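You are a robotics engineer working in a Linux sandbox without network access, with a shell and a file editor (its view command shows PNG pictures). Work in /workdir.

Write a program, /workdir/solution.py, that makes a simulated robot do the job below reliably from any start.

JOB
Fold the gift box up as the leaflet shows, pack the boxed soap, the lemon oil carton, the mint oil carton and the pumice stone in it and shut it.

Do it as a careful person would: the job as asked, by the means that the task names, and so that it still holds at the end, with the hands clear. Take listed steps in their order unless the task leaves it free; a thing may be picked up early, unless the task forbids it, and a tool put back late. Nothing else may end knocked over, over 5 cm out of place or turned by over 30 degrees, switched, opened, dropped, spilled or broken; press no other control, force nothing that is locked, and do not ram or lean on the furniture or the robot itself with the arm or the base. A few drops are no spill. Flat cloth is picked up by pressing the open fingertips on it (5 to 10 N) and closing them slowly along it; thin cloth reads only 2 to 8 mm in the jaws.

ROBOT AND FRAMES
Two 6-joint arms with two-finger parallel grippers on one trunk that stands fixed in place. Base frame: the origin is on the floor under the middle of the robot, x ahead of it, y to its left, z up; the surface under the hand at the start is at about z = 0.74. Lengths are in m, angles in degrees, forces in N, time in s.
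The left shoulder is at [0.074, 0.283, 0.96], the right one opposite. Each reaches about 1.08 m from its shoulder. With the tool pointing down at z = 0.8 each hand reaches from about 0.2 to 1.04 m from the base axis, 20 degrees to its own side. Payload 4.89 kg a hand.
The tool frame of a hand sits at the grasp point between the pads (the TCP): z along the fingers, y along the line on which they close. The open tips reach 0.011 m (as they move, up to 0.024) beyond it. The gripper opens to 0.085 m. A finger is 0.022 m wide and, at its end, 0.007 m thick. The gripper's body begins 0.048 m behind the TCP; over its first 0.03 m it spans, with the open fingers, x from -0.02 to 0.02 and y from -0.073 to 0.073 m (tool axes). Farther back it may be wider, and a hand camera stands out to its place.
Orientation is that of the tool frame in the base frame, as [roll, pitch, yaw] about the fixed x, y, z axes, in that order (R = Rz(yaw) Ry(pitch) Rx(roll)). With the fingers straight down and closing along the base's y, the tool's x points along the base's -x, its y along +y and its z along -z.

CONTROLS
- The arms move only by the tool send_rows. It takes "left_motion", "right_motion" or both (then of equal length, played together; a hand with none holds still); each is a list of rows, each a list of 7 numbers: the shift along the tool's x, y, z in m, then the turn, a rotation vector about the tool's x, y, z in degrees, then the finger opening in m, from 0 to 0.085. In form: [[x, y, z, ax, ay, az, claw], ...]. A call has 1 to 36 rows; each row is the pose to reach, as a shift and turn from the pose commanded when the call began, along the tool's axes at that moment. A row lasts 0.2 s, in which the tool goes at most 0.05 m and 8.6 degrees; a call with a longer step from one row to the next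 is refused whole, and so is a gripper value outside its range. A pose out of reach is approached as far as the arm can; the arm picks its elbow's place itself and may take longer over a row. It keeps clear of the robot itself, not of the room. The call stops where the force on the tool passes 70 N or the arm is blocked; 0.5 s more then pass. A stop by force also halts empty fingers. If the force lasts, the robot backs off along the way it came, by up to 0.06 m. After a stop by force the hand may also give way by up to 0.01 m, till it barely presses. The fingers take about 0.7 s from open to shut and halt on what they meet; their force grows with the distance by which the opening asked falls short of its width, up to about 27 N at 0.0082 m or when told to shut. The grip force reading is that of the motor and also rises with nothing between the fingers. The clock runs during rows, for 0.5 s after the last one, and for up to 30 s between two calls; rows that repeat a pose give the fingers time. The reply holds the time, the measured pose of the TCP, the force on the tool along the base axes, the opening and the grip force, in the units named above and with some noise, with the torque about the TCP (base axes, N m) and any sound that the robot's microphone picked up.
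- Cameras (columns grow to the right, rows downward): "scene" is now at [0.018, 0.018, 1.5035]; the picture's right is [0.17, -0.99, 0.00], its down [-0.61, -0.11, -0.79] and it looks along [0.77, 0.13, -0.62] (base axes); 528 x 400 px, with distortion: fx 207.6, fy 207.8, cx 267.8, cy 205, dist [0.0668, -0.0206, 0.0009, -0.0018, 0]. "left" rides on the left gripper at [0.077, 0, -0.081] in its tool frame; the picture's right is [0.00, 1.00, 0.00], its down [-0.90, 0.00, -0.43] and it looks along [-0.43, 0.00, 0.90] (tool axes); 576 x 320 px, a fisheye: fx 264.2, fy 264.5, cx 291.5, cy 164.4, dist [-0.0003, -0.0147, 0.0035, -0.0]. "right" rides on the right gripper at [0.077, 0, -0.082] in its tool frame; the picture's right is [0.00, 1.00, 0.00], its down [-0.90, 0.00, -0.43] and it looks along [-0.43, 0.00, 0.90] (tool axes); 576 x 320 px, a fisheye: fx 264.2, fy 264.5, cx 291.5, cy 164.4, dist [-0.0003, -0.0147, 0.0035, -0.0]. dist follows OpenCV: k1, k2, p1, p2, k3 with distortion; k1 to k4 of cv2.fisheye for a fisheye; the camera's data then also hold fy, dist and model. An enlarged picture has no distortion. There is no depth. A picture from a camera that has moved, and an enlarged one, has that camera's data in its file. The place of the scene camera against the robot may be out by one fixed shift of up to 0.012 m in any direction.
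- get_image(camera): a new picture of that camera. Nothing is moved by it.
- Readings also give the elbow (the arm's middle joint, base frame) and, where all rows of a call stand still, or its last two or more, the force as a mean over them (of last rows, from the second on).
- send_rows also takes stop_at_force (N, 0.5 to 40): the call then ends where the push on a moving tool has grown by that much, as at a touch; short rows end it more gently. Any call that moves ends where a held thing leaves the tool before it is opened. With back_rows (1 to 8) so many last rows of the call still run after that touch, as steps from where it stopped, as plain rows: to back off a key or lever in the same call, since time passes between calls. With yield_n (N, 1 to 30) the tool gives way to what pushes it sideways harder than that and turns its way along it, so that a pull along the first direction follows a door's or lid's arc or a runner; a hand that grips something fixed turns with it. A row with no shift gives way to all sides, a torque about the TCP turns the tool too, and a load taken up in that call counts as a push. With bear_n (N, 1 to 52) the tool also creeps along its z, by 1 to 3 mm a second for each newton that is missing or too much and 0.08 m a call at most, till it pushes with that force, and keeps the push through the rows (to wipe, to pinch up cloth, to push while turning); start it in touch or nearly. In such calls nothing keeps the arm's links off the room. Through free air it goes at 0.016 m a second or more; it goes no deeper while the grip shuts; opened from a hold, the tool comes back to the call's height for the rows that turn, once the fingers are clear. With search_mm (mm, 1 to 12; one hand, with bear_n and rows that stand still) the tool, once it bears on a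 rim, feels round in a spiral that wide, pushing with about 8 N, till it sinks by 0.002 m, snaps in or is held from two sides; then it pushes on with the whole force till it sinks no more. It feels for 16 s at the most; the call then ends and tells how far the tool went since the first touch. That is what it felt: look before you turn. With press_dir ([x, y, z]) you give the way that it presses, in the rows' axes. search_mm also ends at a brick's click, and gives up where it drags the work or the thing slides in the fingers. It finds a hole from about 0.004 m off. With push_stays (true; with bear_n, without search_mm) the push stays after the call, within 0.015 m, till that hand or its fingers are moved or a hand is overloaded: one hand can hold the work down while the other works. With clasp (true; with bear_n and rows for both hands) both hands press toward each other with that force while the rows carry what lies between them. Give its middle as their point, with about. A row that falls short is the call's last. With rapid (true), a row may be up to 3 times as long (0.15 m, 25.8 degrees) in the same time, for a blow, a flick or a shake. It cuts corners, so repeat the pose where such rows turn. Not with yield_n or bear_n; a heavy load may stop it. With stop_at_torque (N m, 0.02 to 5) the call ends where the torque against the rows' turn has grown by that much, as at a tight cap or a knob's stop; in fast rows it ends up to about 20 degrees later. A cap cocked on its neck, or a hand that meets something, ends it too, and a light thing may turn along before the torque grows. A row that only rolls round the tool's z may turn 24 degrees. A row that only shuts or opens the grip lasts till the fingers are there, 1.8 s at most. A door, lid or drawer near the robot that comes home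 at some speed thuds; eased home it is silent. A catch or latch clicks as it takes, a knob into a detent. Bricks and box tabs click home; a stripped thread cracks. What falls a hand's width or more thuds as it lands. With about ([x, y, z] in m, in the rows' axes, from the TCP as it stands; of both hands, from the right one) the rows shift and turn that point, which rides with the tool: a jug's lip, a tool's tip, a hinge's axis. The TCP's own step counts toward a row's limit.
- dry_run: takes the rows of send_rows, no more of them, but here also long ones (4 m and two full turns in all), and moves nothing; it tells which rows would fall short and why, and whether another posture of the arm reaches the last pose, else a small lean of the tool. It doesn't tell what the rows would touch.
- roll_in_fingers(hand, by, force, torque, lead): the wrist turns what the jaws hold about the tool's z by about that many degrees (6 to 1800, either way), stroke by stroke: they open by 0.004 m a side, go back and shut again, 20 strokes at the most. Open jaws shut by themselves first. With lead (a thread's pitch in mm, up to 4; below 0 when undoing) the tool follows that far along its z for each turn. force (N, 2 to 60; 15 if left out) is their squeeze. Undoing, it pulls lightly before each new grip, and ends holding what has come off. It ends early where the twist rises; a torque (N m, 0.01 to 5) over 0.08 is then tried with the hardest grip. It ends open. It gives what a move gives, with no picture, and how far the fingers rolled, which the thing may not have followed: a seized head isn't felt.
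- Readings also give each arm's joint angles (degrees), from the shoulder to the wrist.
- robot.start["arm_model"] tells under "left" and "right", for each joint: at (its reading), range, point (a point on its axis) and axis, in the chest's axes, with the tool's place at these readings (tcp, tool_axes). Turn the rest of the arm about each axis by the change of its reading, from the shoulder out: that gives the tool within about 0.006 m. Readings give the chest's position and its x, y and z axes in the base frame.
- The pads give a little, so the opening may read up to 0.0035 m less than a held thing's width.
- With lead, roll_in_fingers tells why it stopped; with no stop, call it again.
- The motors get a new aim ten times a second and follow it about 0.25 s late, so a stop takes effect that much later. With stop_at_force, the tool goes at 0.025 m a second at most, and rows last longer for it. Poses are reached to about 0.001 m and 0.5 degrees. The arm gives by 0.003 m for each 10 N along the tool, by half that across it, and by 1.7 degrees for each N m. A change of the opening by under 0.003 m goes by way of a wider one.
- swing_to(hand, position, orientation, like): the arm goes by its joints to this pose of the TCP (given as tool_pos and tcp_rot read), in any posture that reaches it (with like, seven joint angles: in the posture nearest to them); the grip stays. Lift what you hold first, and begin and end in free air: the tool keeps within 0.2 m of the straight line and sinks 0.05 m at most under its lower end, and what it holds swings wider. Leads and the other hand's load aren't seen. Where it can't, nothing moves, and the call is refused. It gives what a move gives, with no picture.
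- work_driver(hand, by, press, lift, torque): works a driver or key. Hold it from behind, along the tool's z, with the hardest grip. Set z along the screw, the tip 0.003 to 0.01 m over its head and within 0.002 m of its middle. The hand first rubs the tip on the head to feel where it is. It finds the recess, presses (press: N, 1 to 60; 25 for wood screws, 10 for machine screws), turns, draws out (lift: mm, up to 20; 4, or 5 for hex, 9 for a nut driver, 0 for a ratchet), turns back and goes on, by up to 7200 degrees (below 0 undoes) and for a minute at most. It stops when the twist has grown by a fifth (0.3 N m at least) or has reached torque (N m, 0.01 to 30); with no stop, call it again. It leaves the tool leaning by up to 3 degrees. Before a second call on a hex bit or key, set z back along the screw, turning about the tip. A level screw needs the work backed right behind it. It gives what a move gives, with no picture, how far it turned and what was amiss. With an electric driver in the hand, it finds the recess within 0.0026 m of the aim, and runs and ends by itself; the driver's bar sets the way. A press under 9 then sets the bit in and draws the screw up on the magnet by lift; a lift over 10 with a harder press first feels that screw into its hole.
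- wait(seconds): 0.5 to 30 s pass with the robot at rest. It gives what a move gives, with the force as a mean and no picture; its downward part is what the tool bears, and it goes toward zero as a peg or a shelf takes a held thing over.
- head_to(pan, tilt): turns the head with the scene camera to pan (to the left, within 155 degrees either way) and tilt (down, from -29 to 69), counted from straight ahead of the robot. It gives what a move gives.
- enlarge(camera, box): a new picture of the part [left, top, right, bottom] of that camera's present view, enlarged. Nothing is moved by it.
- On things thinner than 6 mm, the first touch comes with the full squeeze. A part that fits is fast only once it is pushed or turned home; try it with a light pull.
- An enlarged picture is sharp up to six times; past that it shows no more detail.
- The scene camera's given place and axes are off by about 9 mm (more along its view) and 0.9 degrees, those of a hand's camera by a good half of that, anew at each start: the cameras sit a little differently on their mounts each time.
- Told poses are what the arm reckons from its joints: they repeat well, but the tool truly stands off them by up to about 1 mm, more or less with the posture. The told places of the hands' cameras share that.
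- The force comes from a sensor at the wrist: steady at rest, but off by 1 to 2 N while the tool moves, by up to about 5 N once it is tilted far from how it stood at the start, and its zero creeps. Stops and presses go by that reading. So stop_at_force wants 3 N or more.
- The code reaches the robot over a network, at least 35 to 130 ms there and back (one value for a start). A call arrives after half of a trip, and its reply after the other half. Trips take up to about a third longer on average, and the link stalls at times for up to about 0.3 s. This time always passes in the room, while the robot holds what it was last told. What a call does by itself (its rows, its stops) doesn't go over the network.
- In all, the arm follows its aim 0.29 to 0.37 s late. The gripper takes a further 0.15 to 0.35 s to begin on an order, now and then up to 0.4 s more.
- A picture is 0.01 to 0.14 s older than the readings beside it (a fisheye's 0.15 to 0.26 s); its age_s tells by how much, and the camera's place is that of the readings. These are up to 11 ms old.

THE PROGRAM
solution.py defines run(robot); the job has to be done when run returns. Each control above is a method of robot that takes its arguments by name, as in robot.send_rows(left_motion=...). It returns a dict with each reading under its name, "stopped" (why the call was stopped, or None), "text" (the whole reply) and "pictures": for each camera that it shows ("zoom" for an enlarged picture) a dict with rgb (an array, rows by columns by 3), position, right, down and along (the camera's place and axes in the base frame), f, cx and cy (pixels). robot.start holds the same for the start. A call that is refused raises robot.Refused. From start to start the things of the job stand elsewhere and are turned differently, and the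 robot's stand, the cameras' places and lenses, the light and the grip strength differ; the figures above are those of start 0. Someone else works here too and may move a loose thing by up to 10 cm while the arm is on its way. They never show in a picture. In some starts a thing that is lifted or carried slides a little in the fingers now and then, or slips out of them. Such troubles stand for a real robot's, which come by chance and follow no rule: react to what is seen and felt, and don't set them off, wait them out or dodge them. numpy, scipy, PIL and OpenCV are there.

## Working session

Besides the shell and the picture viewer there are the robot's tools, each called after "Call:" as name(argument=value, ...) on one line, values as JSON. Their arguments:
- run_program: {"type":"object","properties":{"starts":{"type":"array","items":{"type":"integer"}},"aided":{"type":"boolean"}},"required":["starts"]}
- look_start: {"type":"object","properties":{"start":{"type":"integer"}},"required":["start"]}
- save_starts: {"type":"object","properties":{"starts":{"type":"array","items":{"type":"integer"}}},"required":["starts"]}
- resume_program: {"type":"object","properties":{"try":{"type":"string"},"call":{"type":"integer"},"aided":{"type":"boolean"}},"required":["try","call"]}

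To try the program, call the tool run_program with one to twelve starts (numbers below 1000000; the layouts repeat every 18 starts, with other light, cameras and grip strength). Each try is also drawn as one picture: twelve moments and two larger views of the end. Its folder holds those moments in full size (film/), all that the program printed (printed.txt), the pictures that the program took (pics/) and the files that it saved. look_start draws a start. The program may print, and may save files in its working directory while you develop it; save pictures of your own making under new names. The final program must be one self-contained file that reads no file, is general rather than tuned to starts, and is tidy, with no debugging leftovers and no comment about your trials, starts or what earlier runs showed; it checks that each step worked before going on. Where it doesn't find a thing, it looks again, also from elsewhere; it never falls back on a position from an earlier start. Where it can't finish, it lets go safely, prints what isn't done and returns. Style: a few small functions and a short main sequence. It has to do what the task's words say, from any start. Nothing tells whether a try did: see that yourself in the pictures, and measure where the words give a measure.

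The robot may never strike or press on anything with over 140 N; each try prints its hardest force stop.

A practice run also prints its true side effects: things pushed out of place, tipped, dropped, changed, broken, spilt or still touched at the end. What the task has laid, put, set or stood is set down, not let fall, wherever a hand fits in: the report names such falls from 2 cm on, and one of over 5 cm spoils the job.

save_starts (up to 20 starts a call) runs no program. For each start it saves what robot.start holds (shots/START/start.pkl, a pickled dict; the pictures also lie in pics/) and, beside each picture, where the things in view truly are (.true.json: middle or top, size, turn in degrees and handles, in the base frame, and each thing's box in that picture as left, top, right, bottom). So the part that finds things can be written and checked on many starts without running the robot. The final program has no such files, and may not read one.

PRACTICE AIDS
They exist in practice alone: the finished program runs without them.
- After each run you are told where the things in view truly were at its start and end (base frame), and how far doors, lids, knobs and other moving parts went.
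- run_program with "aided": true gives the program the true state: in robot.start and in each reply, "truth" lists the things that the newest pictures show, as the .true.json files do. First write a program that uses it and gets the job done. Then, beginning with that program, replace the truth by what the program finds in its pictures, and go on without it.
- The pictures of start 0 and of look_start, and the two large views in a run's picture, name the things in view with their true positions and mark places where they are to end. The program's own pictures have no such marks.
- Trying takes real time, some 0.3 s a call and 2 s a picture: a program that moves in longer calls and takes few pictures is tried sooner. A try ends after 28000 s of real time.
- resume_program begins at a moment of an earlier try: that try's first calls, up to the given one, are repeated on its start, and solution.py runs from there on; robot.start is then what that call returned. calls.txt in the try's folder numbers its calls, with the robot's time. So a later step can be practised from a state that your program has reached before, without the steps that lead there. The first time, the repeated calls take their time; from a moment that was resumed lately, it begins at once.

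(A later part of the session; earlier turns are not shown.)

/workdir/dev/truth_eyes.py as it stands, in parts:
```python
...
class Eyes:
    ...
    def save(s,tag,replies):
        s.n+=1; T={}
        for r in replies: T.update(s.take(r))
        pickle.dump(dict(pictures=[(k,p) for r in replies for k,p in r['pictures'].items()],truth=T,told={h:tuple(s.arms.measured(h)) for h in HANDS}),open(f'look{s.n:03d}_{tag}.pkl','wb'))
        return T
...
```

View /workdir/runs/066_start81/film.png

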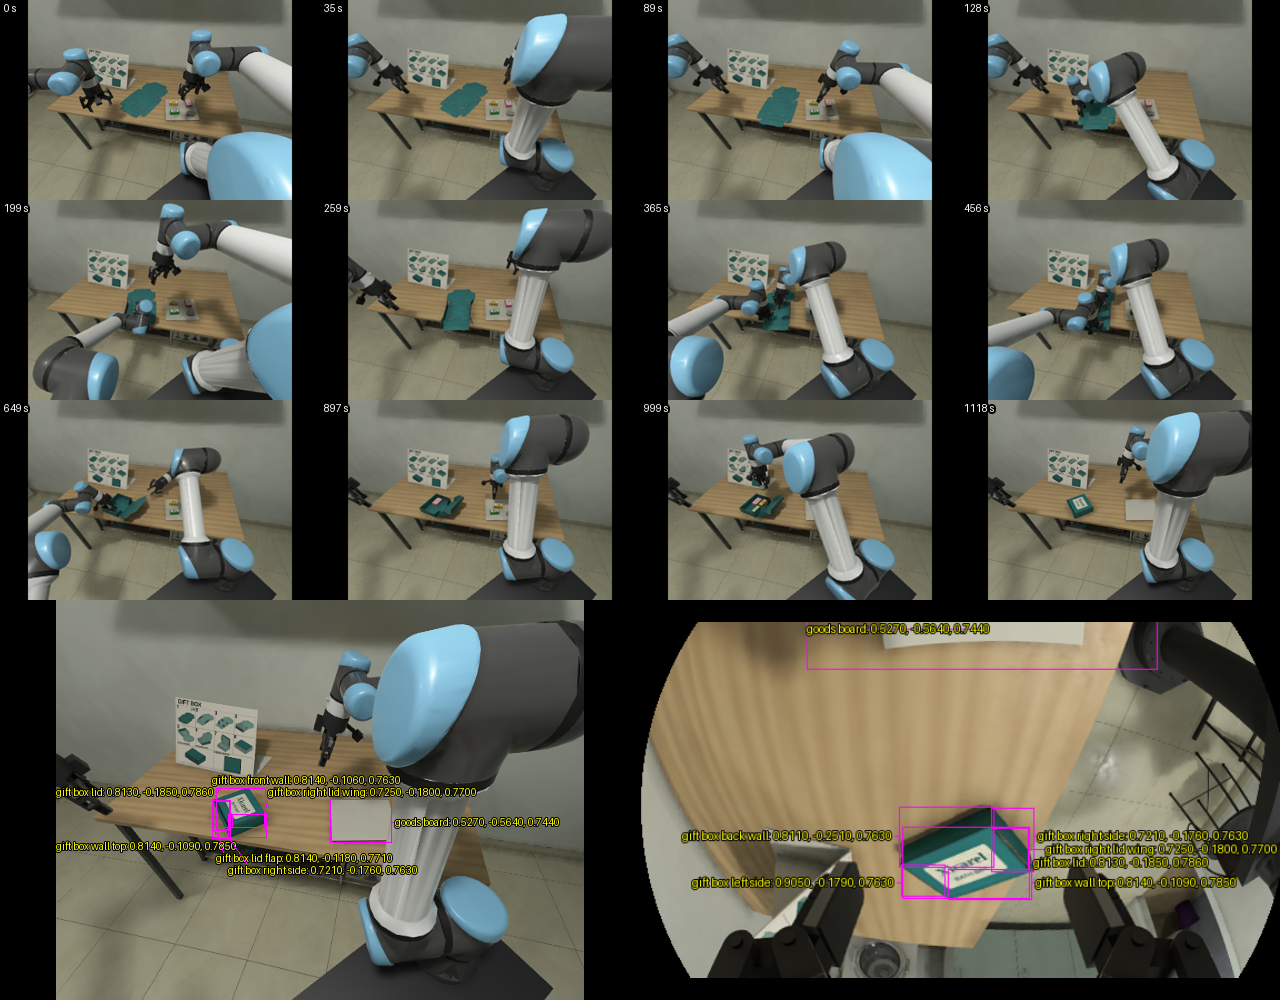

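```bash
cd /workdir && ls runs/066_start81/pics | tail -40 | tr '\n' ' '; echo; tail -75 runs/066_start81/calls.txt | cut -c1-150
```

```text
398_zoom.json 398_zoom.png 404_left.json 404_left.png 405_right.json 405_right.png 406_zoom.json 406_zoom.png 408_right.json 408_right.png 416_zoom.json 416_zoom.png 422_left.json 422_left.png 423_right.json 423_right.png 424_zoom.json 424_zoom.png 426_zoom.json 426_zoom.png 432_left.json 432_left.png 433_right.json 433_right.png 434_zoom.json 434_zoom.png 437_zoom.json 437_zoom.png 459_left.json 459_left.png 460_right.json 460_right.png 461_zoom.json 461_zoom.png 468_left.json 468_left.png 469_right.json 469_right.png 470_zoom.json 470_zoom.png 
346 944.0 s send_rows
347 946.4 s send_rows
348 947.9 s send_rows
349 955.9 s send_rows
350 959.9 s send_rows
351 960.0 s enlarge
352 961.1 s send_rows
353 964.6 s send_rows
354 966.7 s send_rows
355 968.9 s send_rows
356 974.8 s send_rows
357 974.9 s get_image
358 975.1 s get_image
359 975.2 s enlarge
360 982.8 s send_rows
361 982.9 s get_image
362 984.6 s send_rows
363 986.8 s send_rows
364 989.1 s send_rows
365 990.7 s send_rows
366 999.0 s send_rows
367 1002.5 s send_rows
368 1002.6 s enlarge
369 1003.8 s send_rows
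370 1007.2 s send_rows
371 1009.3 s send_rows
372 1011.5 s send_rows
373 1017.4 s send_rows
374 1017.6 s get_image
375 1017.7 s get_image
376 1017.9 s enlarge
377 1027.5 s send_rows
378 1027.6 s enlarge
379 1030.0 s send_rows
380 1032.3 s send_rows
381 1037.3 s send_rows
382 1039.4 s send_rows
383 1043.2 s send_rows
384 1043.3 s get_image
385 1043.5 s get_image
386 1043.6 s enlarge
387 1047.0 s send_rows
388 1050.3 s send_rows
389 1050.4 s enlarge
390 1052.4 s send_rows
391 1053.7 s send_rows
392 1061.7 s send_rows
393 1064.0 s send_rows
394 1066.1 s send_rows
395 1067.7 s send_rows
396 1068.8 s send_rows
397 1073.7 s send_rows
398 1075.1 s send_rows
399 1076.2 s send_rows
400 1077.9 s send_rows
401 1079.7 s send_rows
402 1081.0 s send_rows
403 1081.9 s send_rows
404 1083.1 s send_rows
405 1084.2 s send_rows
406 1086.8 s wait
407 1089.4 s send_rows
408 1093.1 s send_rows
409 1096.1 s send_rows
410 1096.2 s get_image
411 1096.3 s get_image
412 1096.5 s enlarge
413 1102.3 s send_rows
414 1105.4 s send_rows
415 1110.2 s send_rows
416 1112.3 s send_rows
417 1117.1 s send_rows
418 1117.2 s get_image
419 1117.4 s get_image
420 1117.5 s enlarge
```

```bash
cd /workdir && cat src/h_main.py
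```

```text
# ---------------------------------------------------------------- the job

TRIES = 5


class Job:
    """The arms, the cameras and all that is known of the room, the box and the goods."""

    def __init__(self, robot):
        self.robot, self.arms = robot, Arms(robot)
        self.eyes = Eyes(robot, self.arms)
        self.room = self.box = None
        self.shape, self.goods, self.views = dict(FLAT), {}, []

    def survey(self):
        """Finds the blank, the table and the goods, turning the head to other sides if need be."""
        pan, tilt = self.robot.start["head pan, tilt"]
        for attempt, aside in enumerate((0, 0, -25, 25, -55, 55)):
            if attempt:
                self.robot.head_to(pan=pan + aside, tilt=(tilt + 42) / 2)
            ahead = np.array([distance * heading(pan + aside + side)
                              for distance in range(600, 1101, 50) for side in range(-27, 28, 3)])
            for hand in HANDS:
                tips = [distance * heading(-side * SIDES[hand]) + 290 * Z
                        for distance in (680, 760, 840, 920) for side in (55, 65, 75, 85)]
                self.unblock(hand, [rolled_to(hand, tip, -Z, 0, 85) for tip in tips], ahead)
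            try:
                return self.take_stock()
            except Trouble as trouble:
                print(f"survey: {trouble}")
        raise Trouble("the things of the job were not found")

    def take_stock(self):
        """Looks at the blank from several sides, which also tells how the cameras sit."""
        eyes = self.eyes
        wide = eyes.overview()
        self.box = search_box(wide, FLAT)
        if not self.box:
            raise Trouble("the blank is not in sight")
        wide = eyes.balanced(wide, self.box)
        self.room, board = search_room(wide, self.box)
        views = [eyes.close_up(self.box(card_points(FLAT)))]
        goods_view = eyes.close_up(board + 150 * np.array([X, -X, Y, -Y]))
        views.append(eyes.balanced(self.view_from_above(self.box((0, 40, 0))), self.box))
        self.stand_back(other(views[-1].camera))
        views += [eyes.balanced(eyes.view(hand), self.box) for hand in HANDS]
        self.box, fitting = eyes.calibrate(views, self.box)
        if fitting < 0.85:
            raise Trouble("the views of the blank disagree")
        eyes.wide = eyes.renewed(wide)
        self.room, board = search_room(eyes.wide, self.box)
        self.goods = {name: Frame(board) for name in GOODS}
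        self.search_goods([name for name in GOODS if not self.find_good(name, eyes.renewed(goods_view), 190)])

    def goods_points(self, but=None):
        return np.vstack([np.empty((0, 3))] + [frame(block_points(GOODS[name].size))
                                               for name, frame in self.goods.items() if name != but])

    def note_things(self):
        card = self.box(card_points(self.shape))
        self.arms.things = cKDTree(np.vstack([self.room.obstacles.data, card, self.goods_points()]))

    def unblock(self, hand, poses, points):
        """Takes a hand to that one of the poses in which its arm has room and hides least of the points."""
        slack, roll, balls = posture(hand, stack(poses))
        cramped = (slack < 15) | (abs(roll) > 170) | (gaps(balls, self.arms.things).min(1) < 10)
        beside = self.arms.told[other(hand)]
        apart = gap_between(posture(other(hand), stack([beside, backed(beside, 75)])).balls, balls)
        cramped = cramped + np.clip(1 - apart / 50, 0, 3)
        hidden = hidden_share(balls, self.eyes.head, points)
        for index in np.argsort(cramped + hidden + 0.003 * np.arange(len(poses)))[:4]:
            with suppress(Trouble):
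                return self.arms.travel(hand, poses[index])

    def stand_back(self, *hands):
        """Takes hands to where they hide nothing and their cameras see the box."""
        self.note_things()
        points = np.vstack([self.box(card_points(self.shape)), self.goods_points()[::4]])
        for hand in hands:
            offsets = [distance * heading(bearing(self.box.origin) - side * SIDES[hand])
                       for distance in (320, 400, 480) for side in (112, 127, 97, 142, 82)]
            self.unblock(hand, [pose(self.box.origin + offset + 270 * Z, down(bearing(offset), 18), 85)
                                for offset in offsets], points)

    def view_from_above(self, point):
        """A picture from the nearer hand, held over a point for that moment."""
        hand = nearer(point)
        inward = bearing(point) + 100 * SIDES[hand]
        self.note_things()
        self.arms.travel(hand, pose(point + 215 * Z + 50 * heading(inward), down(inward), 85))
        view = self.eyes.view(hand)
        self.stand_back(hand)
        return view

    def let_go(self):
        for hand in filter(self.arms.holds, HANDS):
            Hand(self.arms, hand, self.box).grip(min(85, self.arms.width(hand) + 20))
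        self.stand_back(*HANDS)

    def look(self, before=None):
        """With the hands clear, finds the box and how far its creases have come from the angles `before`."""
        before = before or {}
        shapes = [{**self.shape, **{name: angle + part * (self.shape[name] - angle) for name, angle in before.items()}}
                  for part in ((1, 0.5, 0.25, 0) if before else (1,))]
        outline = np.vstack([card_points(shape) for shape in shapes])
        hand_views = [self.eyes.view(hand) for hand in HANDS]
        for attempt in range(4):
            self.views = [self.eyes.close_up(self.box(outline)), *hand_views]
            fits = [fit_box(self.views, self.box, shape) for shape in shapes]
            scores = [sum(view.mismatch(box, shape) for view in self.views) + 100 * index
                      for index, (box, shape, _) in enumerate(fits)]
            box, shape, fitting = fits[np.argmin(scores)]
            if fitting > 0.72:
                self.box = box
                self.shape.update({name: ear_angle(self.views, box, shape, name) if "ear" in name else shape[name]
                                   for name in (*before, "back")})
                return self.note_things()
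            self.box = search_box(self.eyes.overview(), shapes[attempt % len(shapes)], self.box.origin, 450) or self.box
        raise Trouble("the box is not to be made out")

    def confirm(self):
        """With a hand over the box, makes sure that it still stands where it did, as far as that shows."""
        for camera in ("scene", *sorted(HANDS, key=lambda hand: -self.arms.told[hand].tip[2])):
            view = self.eyes.view(camera) if camera in HANDS else self.eyes.close_up(self.box(card_points(self.shape)))
            if view.area(view.silhouette(self.box, self.shape), self.box) > 18000:
                box, _, fitting = fit_box([view], self.box, self.shape)
                if fitting < 0.6 or np.hypot(*(box.origin - self.box.origin)[:2]) > 6:
                    raise Trouble("the box is no longer where it stood")
                return

    def find_good(self, name, view, half):
        """Looks for one of the goods round its last known place, on the board or off it."""
        last = self.goods[name]
        score, frame = search_good(view, name, last.origin, half, range(0, 180, 10))
        if score < (0.5 if GOODS[name].bulge else 0.3):
            return False
        level = BOARD if self.room.ground.query(frame.origin[:2])[0] < 9 else 0
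        _, frame = search_good(view, name, frame.origin * [1, 1, 0] + Z * level, 90,
                               place_of(frame)[2] + np.arange(-12, 13, 2))
        yaw = place_of(last)[2]
        self.goods[name] = Frame(frame.origin, turn(Z, yaw + wrap(place_of(frame)[2] - yaw, 180)))
        self.note_things()
        return True

    def search_goods(self, names):
        """Looks farther afield for goods, with each camera in turn and then from above."""
        for name in names:
            last = self.goods[name].origin
            around = last + np.array([X, -X, Y, -Y])[:, None] * [[180], [380]]
            views = [partial(self.eyes.close_up, around[:, 0]), partial(self.eyes.close_up, around[:, 1]),
                     *(partial(self.eyes.view, hand) for hand in HANDS),
                     *(partial(self.view_from_above, point) for point in (self.box.origin, last))]
            if not any(self.find_good(name, view(), 500) for view in views):
                raise Trouble(f"the {name} is not in sight")

    def make_room(self, steps):
        """Slides the box, where need be, to a place at which the next steps can be done."""
        if self.room.margins(steps[:1], place_of(self.box), 6):
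            return
        outline = card_points(self.shape)
        goal, margins = self.room.work_place(steps, outline, place_of(self.box))
        for _ in range(6):
            slide(self, self.room.slide_toward(outline, place_of(self.box), goal))
            self.look()
            if len(self.room.margins(steps, place_of(self.box), min(15, min(margins) - 4))) >= len(margins):
                return
            if effort(place_of(self.box), goal) < 0.1:
                return

    def attempt(self, step):
        choice = self.room.choose(step, self.box)
        if choice.margin <= 0:
            raise Trouble("it is out of reach")
        lead = Hand(self.arms, choice.hand, self.box, choice.lead)
        helper = Hand(self.arms, other(choice.hand), self.box)
        if step.helpers is not None and step.helpers.tip.shape[1] == 1:
            pin(self, helper, pick(step.helpers, (choice.helper, 0)), 22)
        else:
            helper.flip = choice.helper == 1
        step.action(self, lead, helper)
        self.shape.update(step.result)
        self.stand_back(lead.name, *[helper.name] * (step.helpers is not None))

    def do_next(self, steps):
        """Does the first of the steps, and again until it is seen to have worked."""
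        step = steps[0]
        for _ in range(TRIES):
            before = {name: self.shape[name] for name in step.result}
            try:
                self.make_room(steps)
                self.attempt(step)
            except Trouble as trouble:
                print(f"{step.name}: {trouble}")
                self.let_go()
                self.shape.update(step.result)
            self.look(before)
            if step.check(self):
                return
        raise Trouble(f"could not {step.name}")


def run(robot):
    job, steps = Job(robot), []
    try:
        job.survey()
        steps = list_steps(job)
        while steps:
            job.do_next(steps)
            steps.pop(0)
        print("The box is folded, packed and shut.")
    except (Trouble, robot.Refused) as trouble:
        print(f"Stopped: {trouble}.  Not done:", ", ".join(step.name for step in steps) or "everything")
        if steps:
            with suppress(Trouble, robot.Refused):
                job.let_go()
```

```bash
cd /workdir && cat > dev/final_sheet.py <<'EOF'
import glob, os, sys
from PIL import Image, ImageDraw
run = sys.argv[1]
starts = [int(s) for s in sys.argv[2:]]
for part in range(0, len(starts), 4):
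    group = starts[part:part + 4]
    sheet = Image.new("RGB", (4 * 400, len(group) * 300))
    for r, s in enumerate(group):
        zooms = sorted(glob.glob(f"runs/{run}_start{s}/pics/*_zoom.png"), key=lambda p: int(os.path.basename(p).split("_")[0]))
        for c, p in enumerate([zooms[-6], zooms[-4], zooms[-2], zooms[-1]]):
            im = Image.open(p).convert("RGB")
            im.thumbnail((400, 300))
            sheet.paste(im, (c * 400, r * 300))
            ImageDraw.Draw(sheet).text((c * 400 + 3, r * 300 + 3), f"{s} {os.path.basename(p)}", fill="yellow")
    sheet.save(f"dev/sheet_{run}_{part // 4}.png")
EOF
python3 dev/final_sheet.py 066 67 68 69 70 72 73 75 76 80 81 82 85 && ls dev/sheet_066*
```

```text
dev/sheet_066_0.png
dev/sheet_066_1.png
dev/sheet_066_2.png
```

View /workdir/dev/sheet_066_0.png

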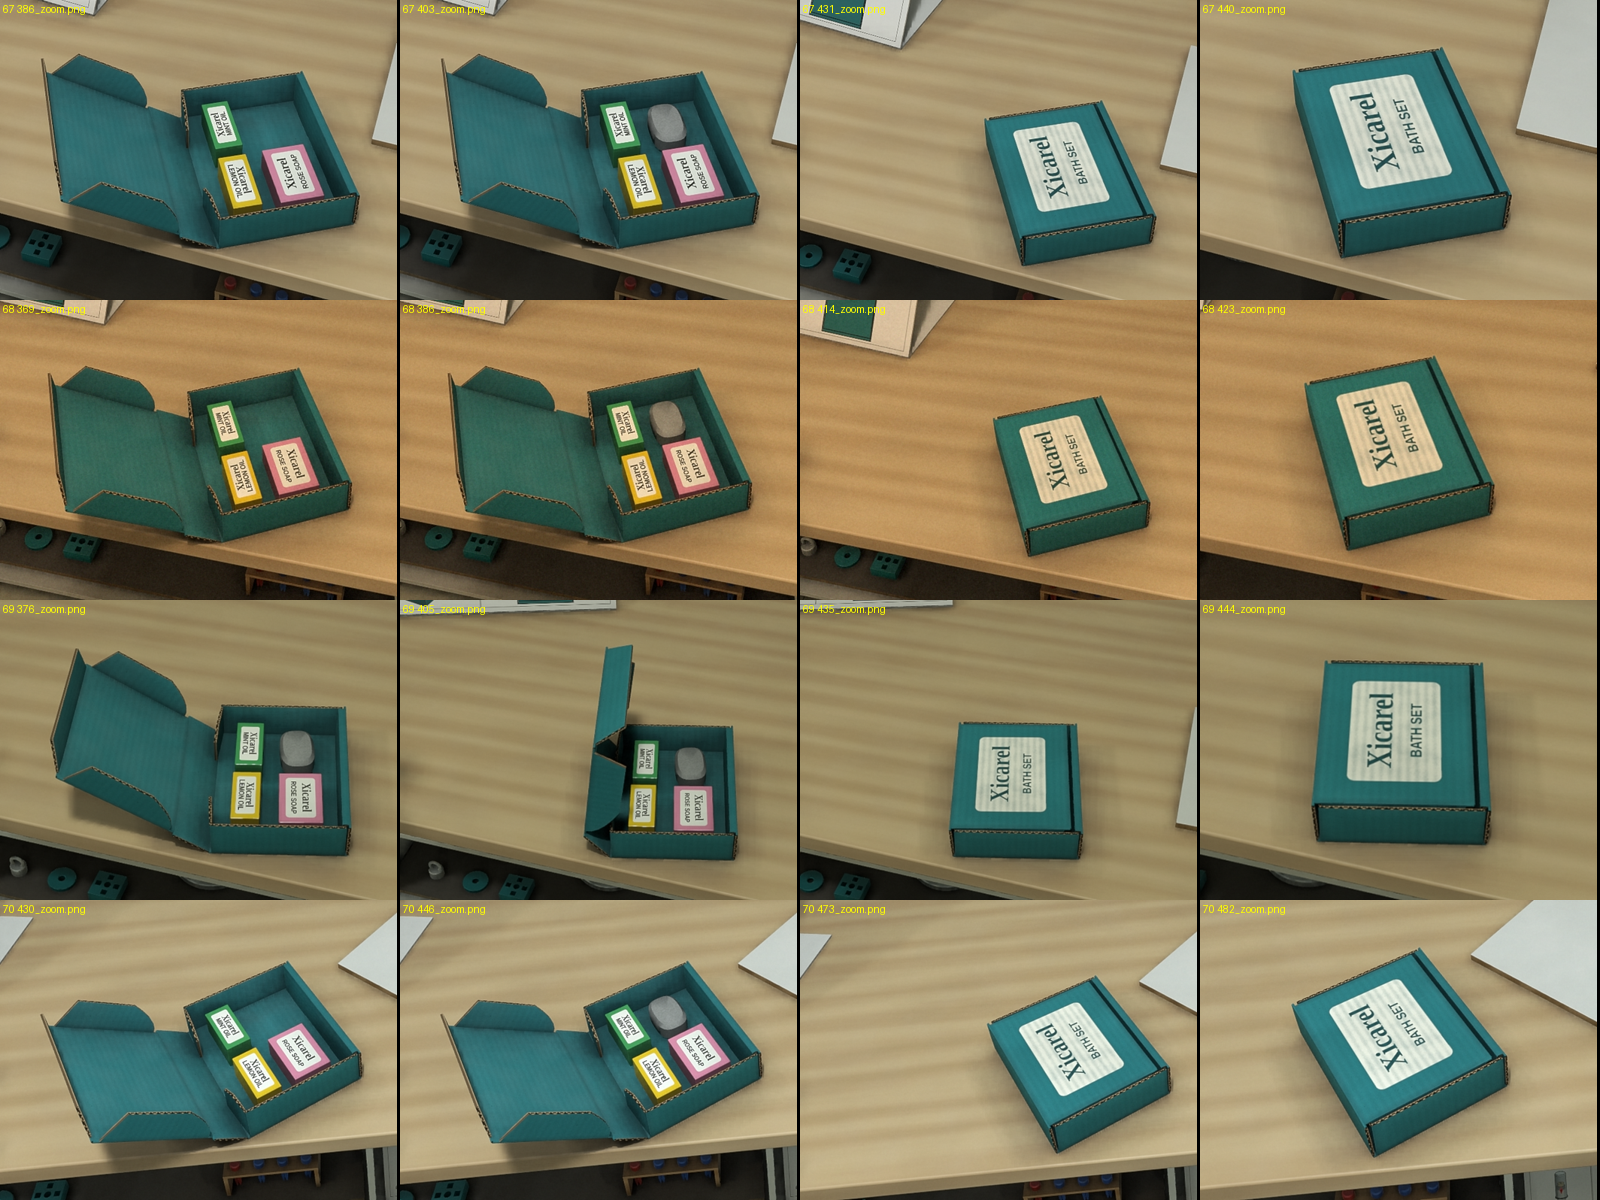

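View /workdir/dev/sheet_066_1.png

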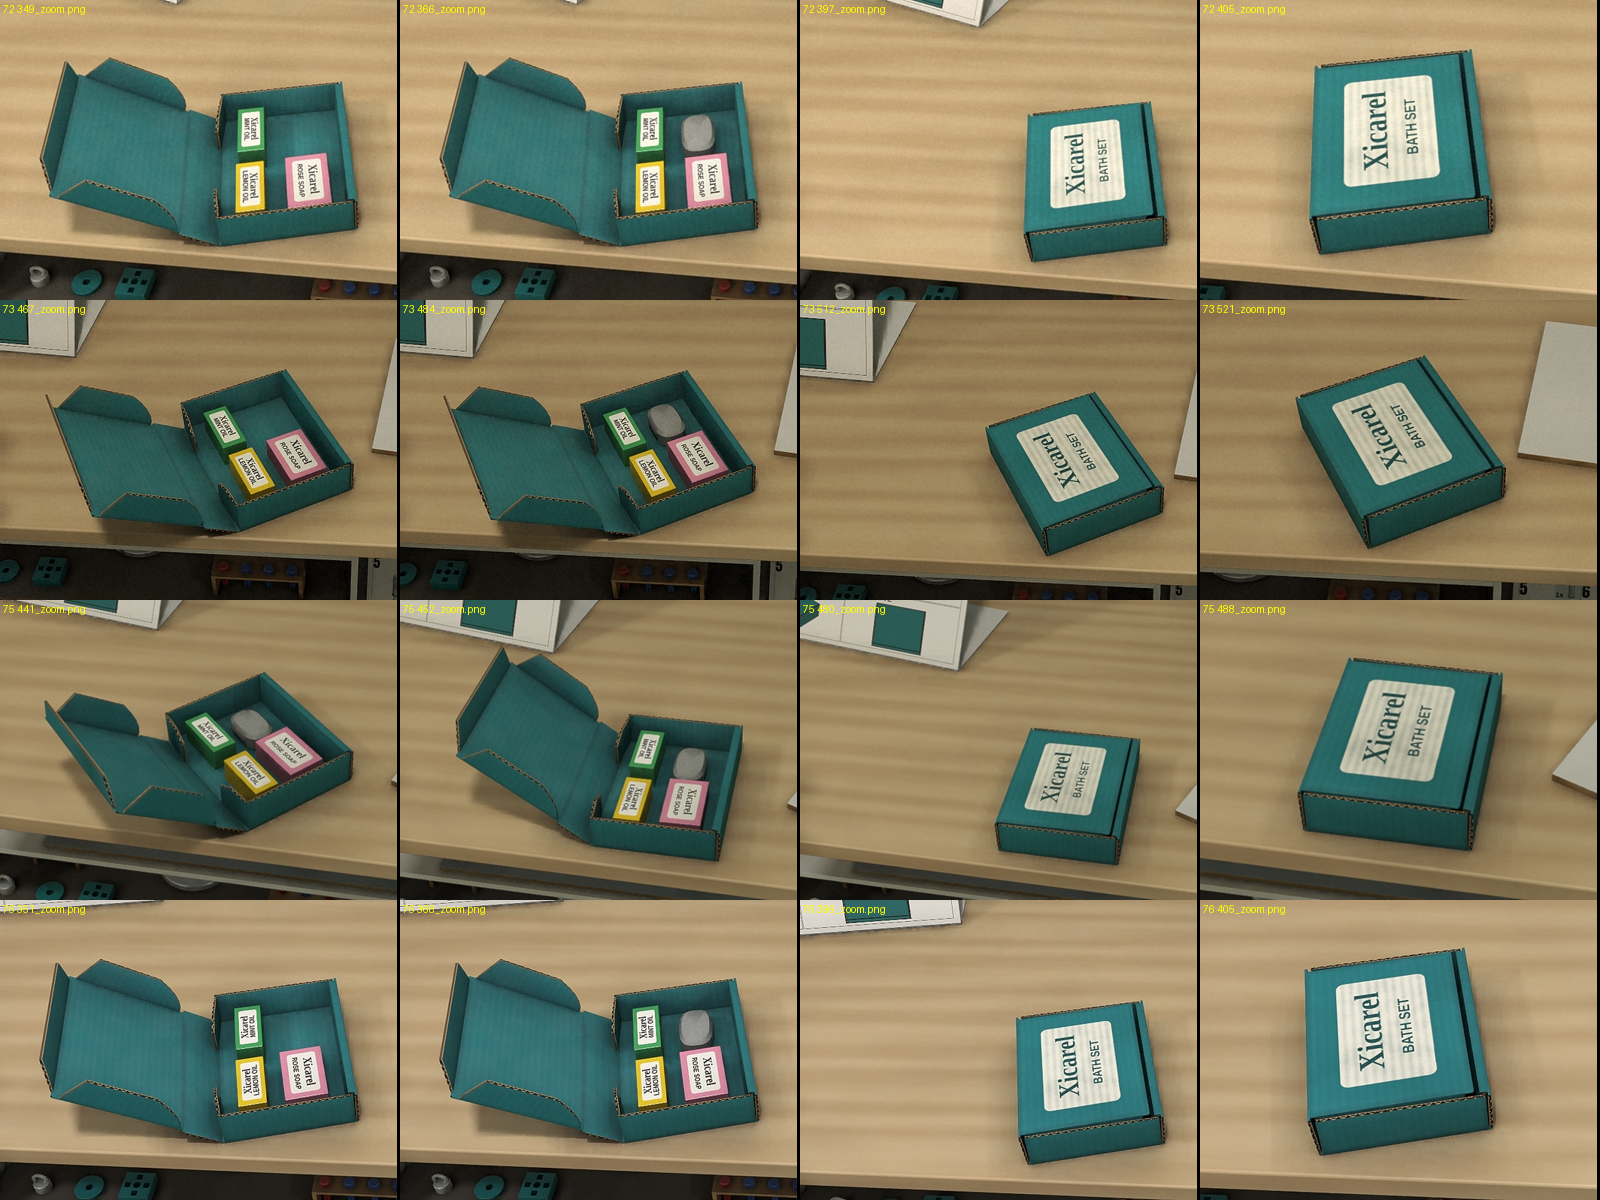

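View /workdir/dev/sheet_066_2.png

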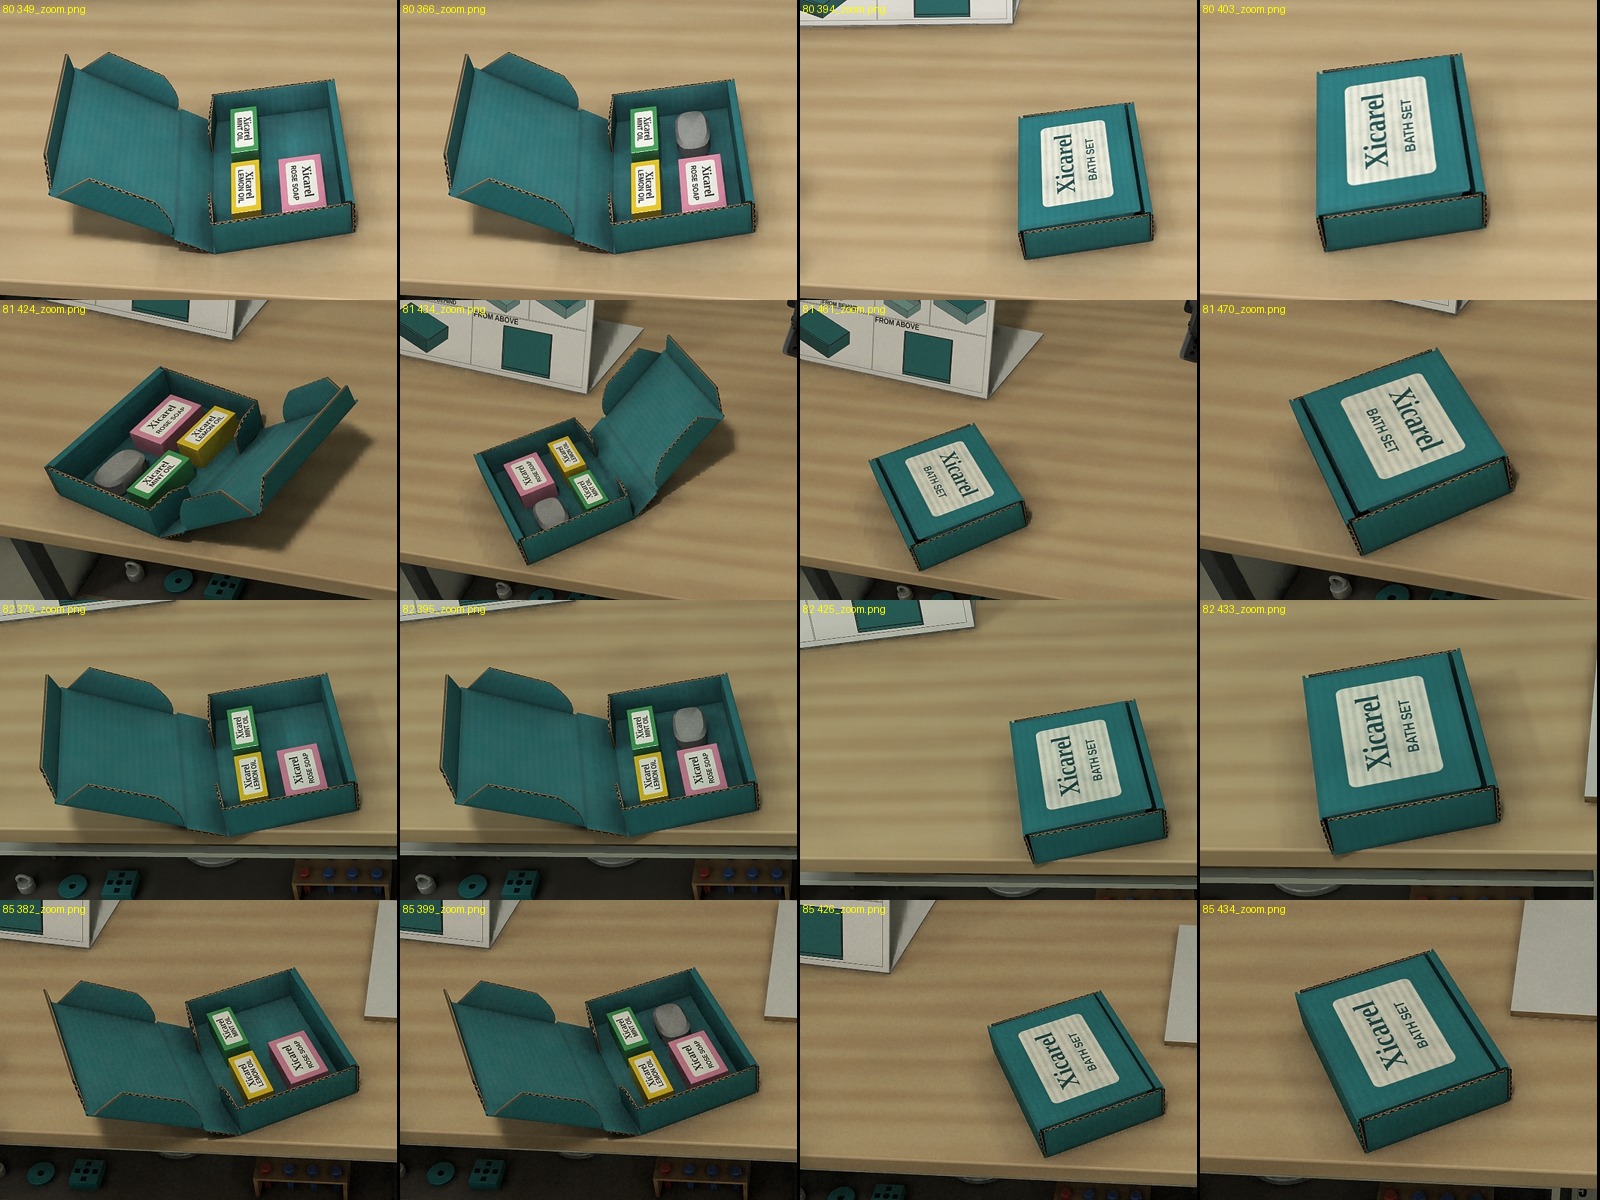

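```bash
cd /workdir; sed -n '335,395p' runs/066_start69/calls.txt | tr '\n' ';'; echo; grep -n "def shut" -A48 src/e_actions.py; grep -n "def add_shutting" -A30 src/f_steps.py
```

```text
335 896.0 s send_rows;336 904.0 s send_rows;337 906.4 s send_rows;338 908.5 s send_rows;339 910.0 s send_rows;340 911.2 s send_rows;341 917.1 s send_rows;342 918.8 s send_rows;343 919.7 s send_rows;344 922.1 s send_rows;345 923.5 s send_rows;346 925.3 s send_rows;347 926.7 s send_rows;348 927.6 s send_rows;349 928.8 s send_rows;350 931.6 s send_rows;351 934.1 s wait;352 935.4 s send_rows;353 937.8 s send_rows;354 942.1 s send_rows;355 945.4 s send_rows;356 945.5 s get_image;357 945.6 s get_image;358 945.6 s enlarge;359 949.6 s send_rows;360 953.8 s send_rows;361 953.9 s enlarge;362 955.9 s send_rows;363 957.3 s send_rows;364 965.4 s send_rows;365 967.7 s send_rows;366 969.9 s send_rows;367 971.4 s send_rows;368 972.6 s send_rows;369 977.5 s send_rows;370 979.1 s send_rows;371 981.0 s send_rows;372 982.7 s send_rows;373 983.7 s send_rows;374 985.4 s send_rows;375 986.4 s send_rows;376 987.8 s send_rows;377 989.4 s send_rows;378 990.5 s send_rows;379 991.9 s send_rows;380 992.9 s send_rows;381 995.4 s wait;382 998.0 s send_rows;383 1003.1 s send_rows;384 1006.0 s send_rows;385 1006.1 s get_image;386 1006.2 s get_image;387 1006.3 s enlarge;388 1012.8 s send_rows;389 1015.9 s send_rows;390 1020.6 s send_rows;391 1022.8 s send_rows;392 1028.6 s send_rows;393 1028.6 s get_image;394 1028.7 s get_image;395 1028.8 s enlarge;
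124:def shut(job, back_hand, front_hand):
125-    """One hand folds the lid over while the other stops the box and then tucks the flap in."""
126-    approach, over = lid_paths()
127-    stop = front_push((0, -74, 38), 35)
128-    aside = front_push((0, -100, 38), 35)
129-    front_hand.travel(raised(aside, 55))
130-    back_hand.travel(approach[0])
131-    job.confirm()
132-    front_hand.fly([aside, stop])
133-    back_hand.fly(approach[1:])
134-    back_hand.go(over, 8)
135-    front_hand.fly([aside, pose((0, -120, 125), down(-90, 18))])
136-    back_hand, front_hand = (hand.within(on_table(0, -7, 0)) for hand in (back_hand, front_hand))
137-    back_hand.go([lid_straddle(62, 70)], 2)
138-    front_hand.fly([flap_push(60, 35, 29, 20)])
139-    front_hand.go([flap_push(*at) for at in ((60, 45, 29), (60, 60, 27), (60, 75, 25), (61, 90, 23), (62, 108, 21))], 3)
140-    for lid, radius, width in ((66, 21, 67), (71, 21, 64), (76, 20, 61), (80, 16, 61)):
141-        job.arms.move({front_hand.name: front_hand.world([flap_push(lid, 108, radius)] * 2),
142-                       back_hand.name: back_hand.world([lid_straddle(lid + 1, width)] * 2)}, 3)
143-    back_hand.go([lid_straddle(84, 61)], 3)
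144-    front_hand.fly([pose((0, -100, 70), down(-90, 18))])
145-    back_hand.go([lid_straddle(lid, 61) for lid in (86, 90)], 3)
146-    job.arms.wait(2)
147-    back_hand.fly([pose((0, 80, 120), lid_straddle(90, 61).axes, 70)], 10)
148-
149-
150-def press_lid(job, hand, _):
151-    """Presses the lid's front edge down till it is level with the front wall."""
152-    at = LID_PRESSES[hand.way // 2]
153-    hand.travel(raised(at, 60))
154-    hand.touch(raised(at, 1), 5, 6)
155-    hand.press(-Z, 10, 4)
156-    hand.fly([raised(at, 60)], 10)
157-
158-
159-# ---------------------------------------------------------------- packing
160-
161-def grips(name):
162-    """The ways to hold one of the goods, in its frame: across it or by its ends, upright or leaning."""
163-    length, width, height = GOODS[name].size
164-    return [pose((0, 0, min(height - 13, 13)), down(yaw + spin, lean, yaw), across)
165-            for yaw, across in ((0, width), (180, width), (90, length), (270, length))
166-            for lean in (0, 15, 30) for spin in (0, 180)]
167-
168-
169-def slot_frames(name):
170-    return [Frame((*GOODS[name].slot, CARD), turn(Z, yaw)) for yaw in (0, 180)]
171-
172-
101:def add_shutting(steps):
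102-    approach, over = lid_paths()
103-    closed = {"back": 88, "lid": 92, "flap": 86}
104-    tucks = both_ways([front_push((0, -74, 38), 35), flap_push(60, 35, 29, 20), flap_push(80, 108, 16)])
105-    steps.add("shut the box", shut, partial(is_shut, 166), closed,
106-              both_ways([*approach, over[2], over[5], lid_straddle(90, 61)]), helpers=stack(tucks))
107-    steps.add("press the lid home", press_lid, partial(is_shut, 176.5), closed,
108-              [way for at in LID_PRESSES for way in both_ways([raised(at, 60), at])])
109-
110-
111-def list_steps(job):
112-    """The steps, in the leaflet's order."""
113-    steps = Steps()
114-    add_tray(steps)
115-    add_lid(steps)
116-    add_packing(steps, job)
117-    add_shutting(steps)
118-    return steps
```

```bash
cd /workdir && cat > dev/zoom_strip.py <<'EOF'
import glob, os, sys
from PIL import Image, ImageDraw
run, s, lo, hi = sys.argv[1], sys.argv[2], int(sys.argv[3]), int(sys.argv[4])
num = lambda p: int(os.path.basename(p).split("_")[0])
ps = [p for p in sorted(glob.glob(f"runs/{run}_start{s}/pics/*.png"), key=num) if lo <= num(p) <= hi and (len(sys.argv) < 6 or sys.argv[5] in p)]
cols = 4
sheet = Image.new("RGB", (cols * 400, ((len(ps) + cols - 1) // cols) * 280))
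for i, p in enumerate(ps):
    im = Image.open(p).convert("RGB"); im.thumbnail((400, 280))
    sheet.paste(im, (i % cols * 400, i // cols * 280))
    ImageDraw.Draw(sheet).text((i % cols * 400 + 3, i // cols * 280 + 3), os.path.basename(p), fill="yellow")
sheet.save("dev/strip.png")
print(len(ps))
EOF
python3 dev/zoom_strip.py 066 69 374 436
```

```text
11
```

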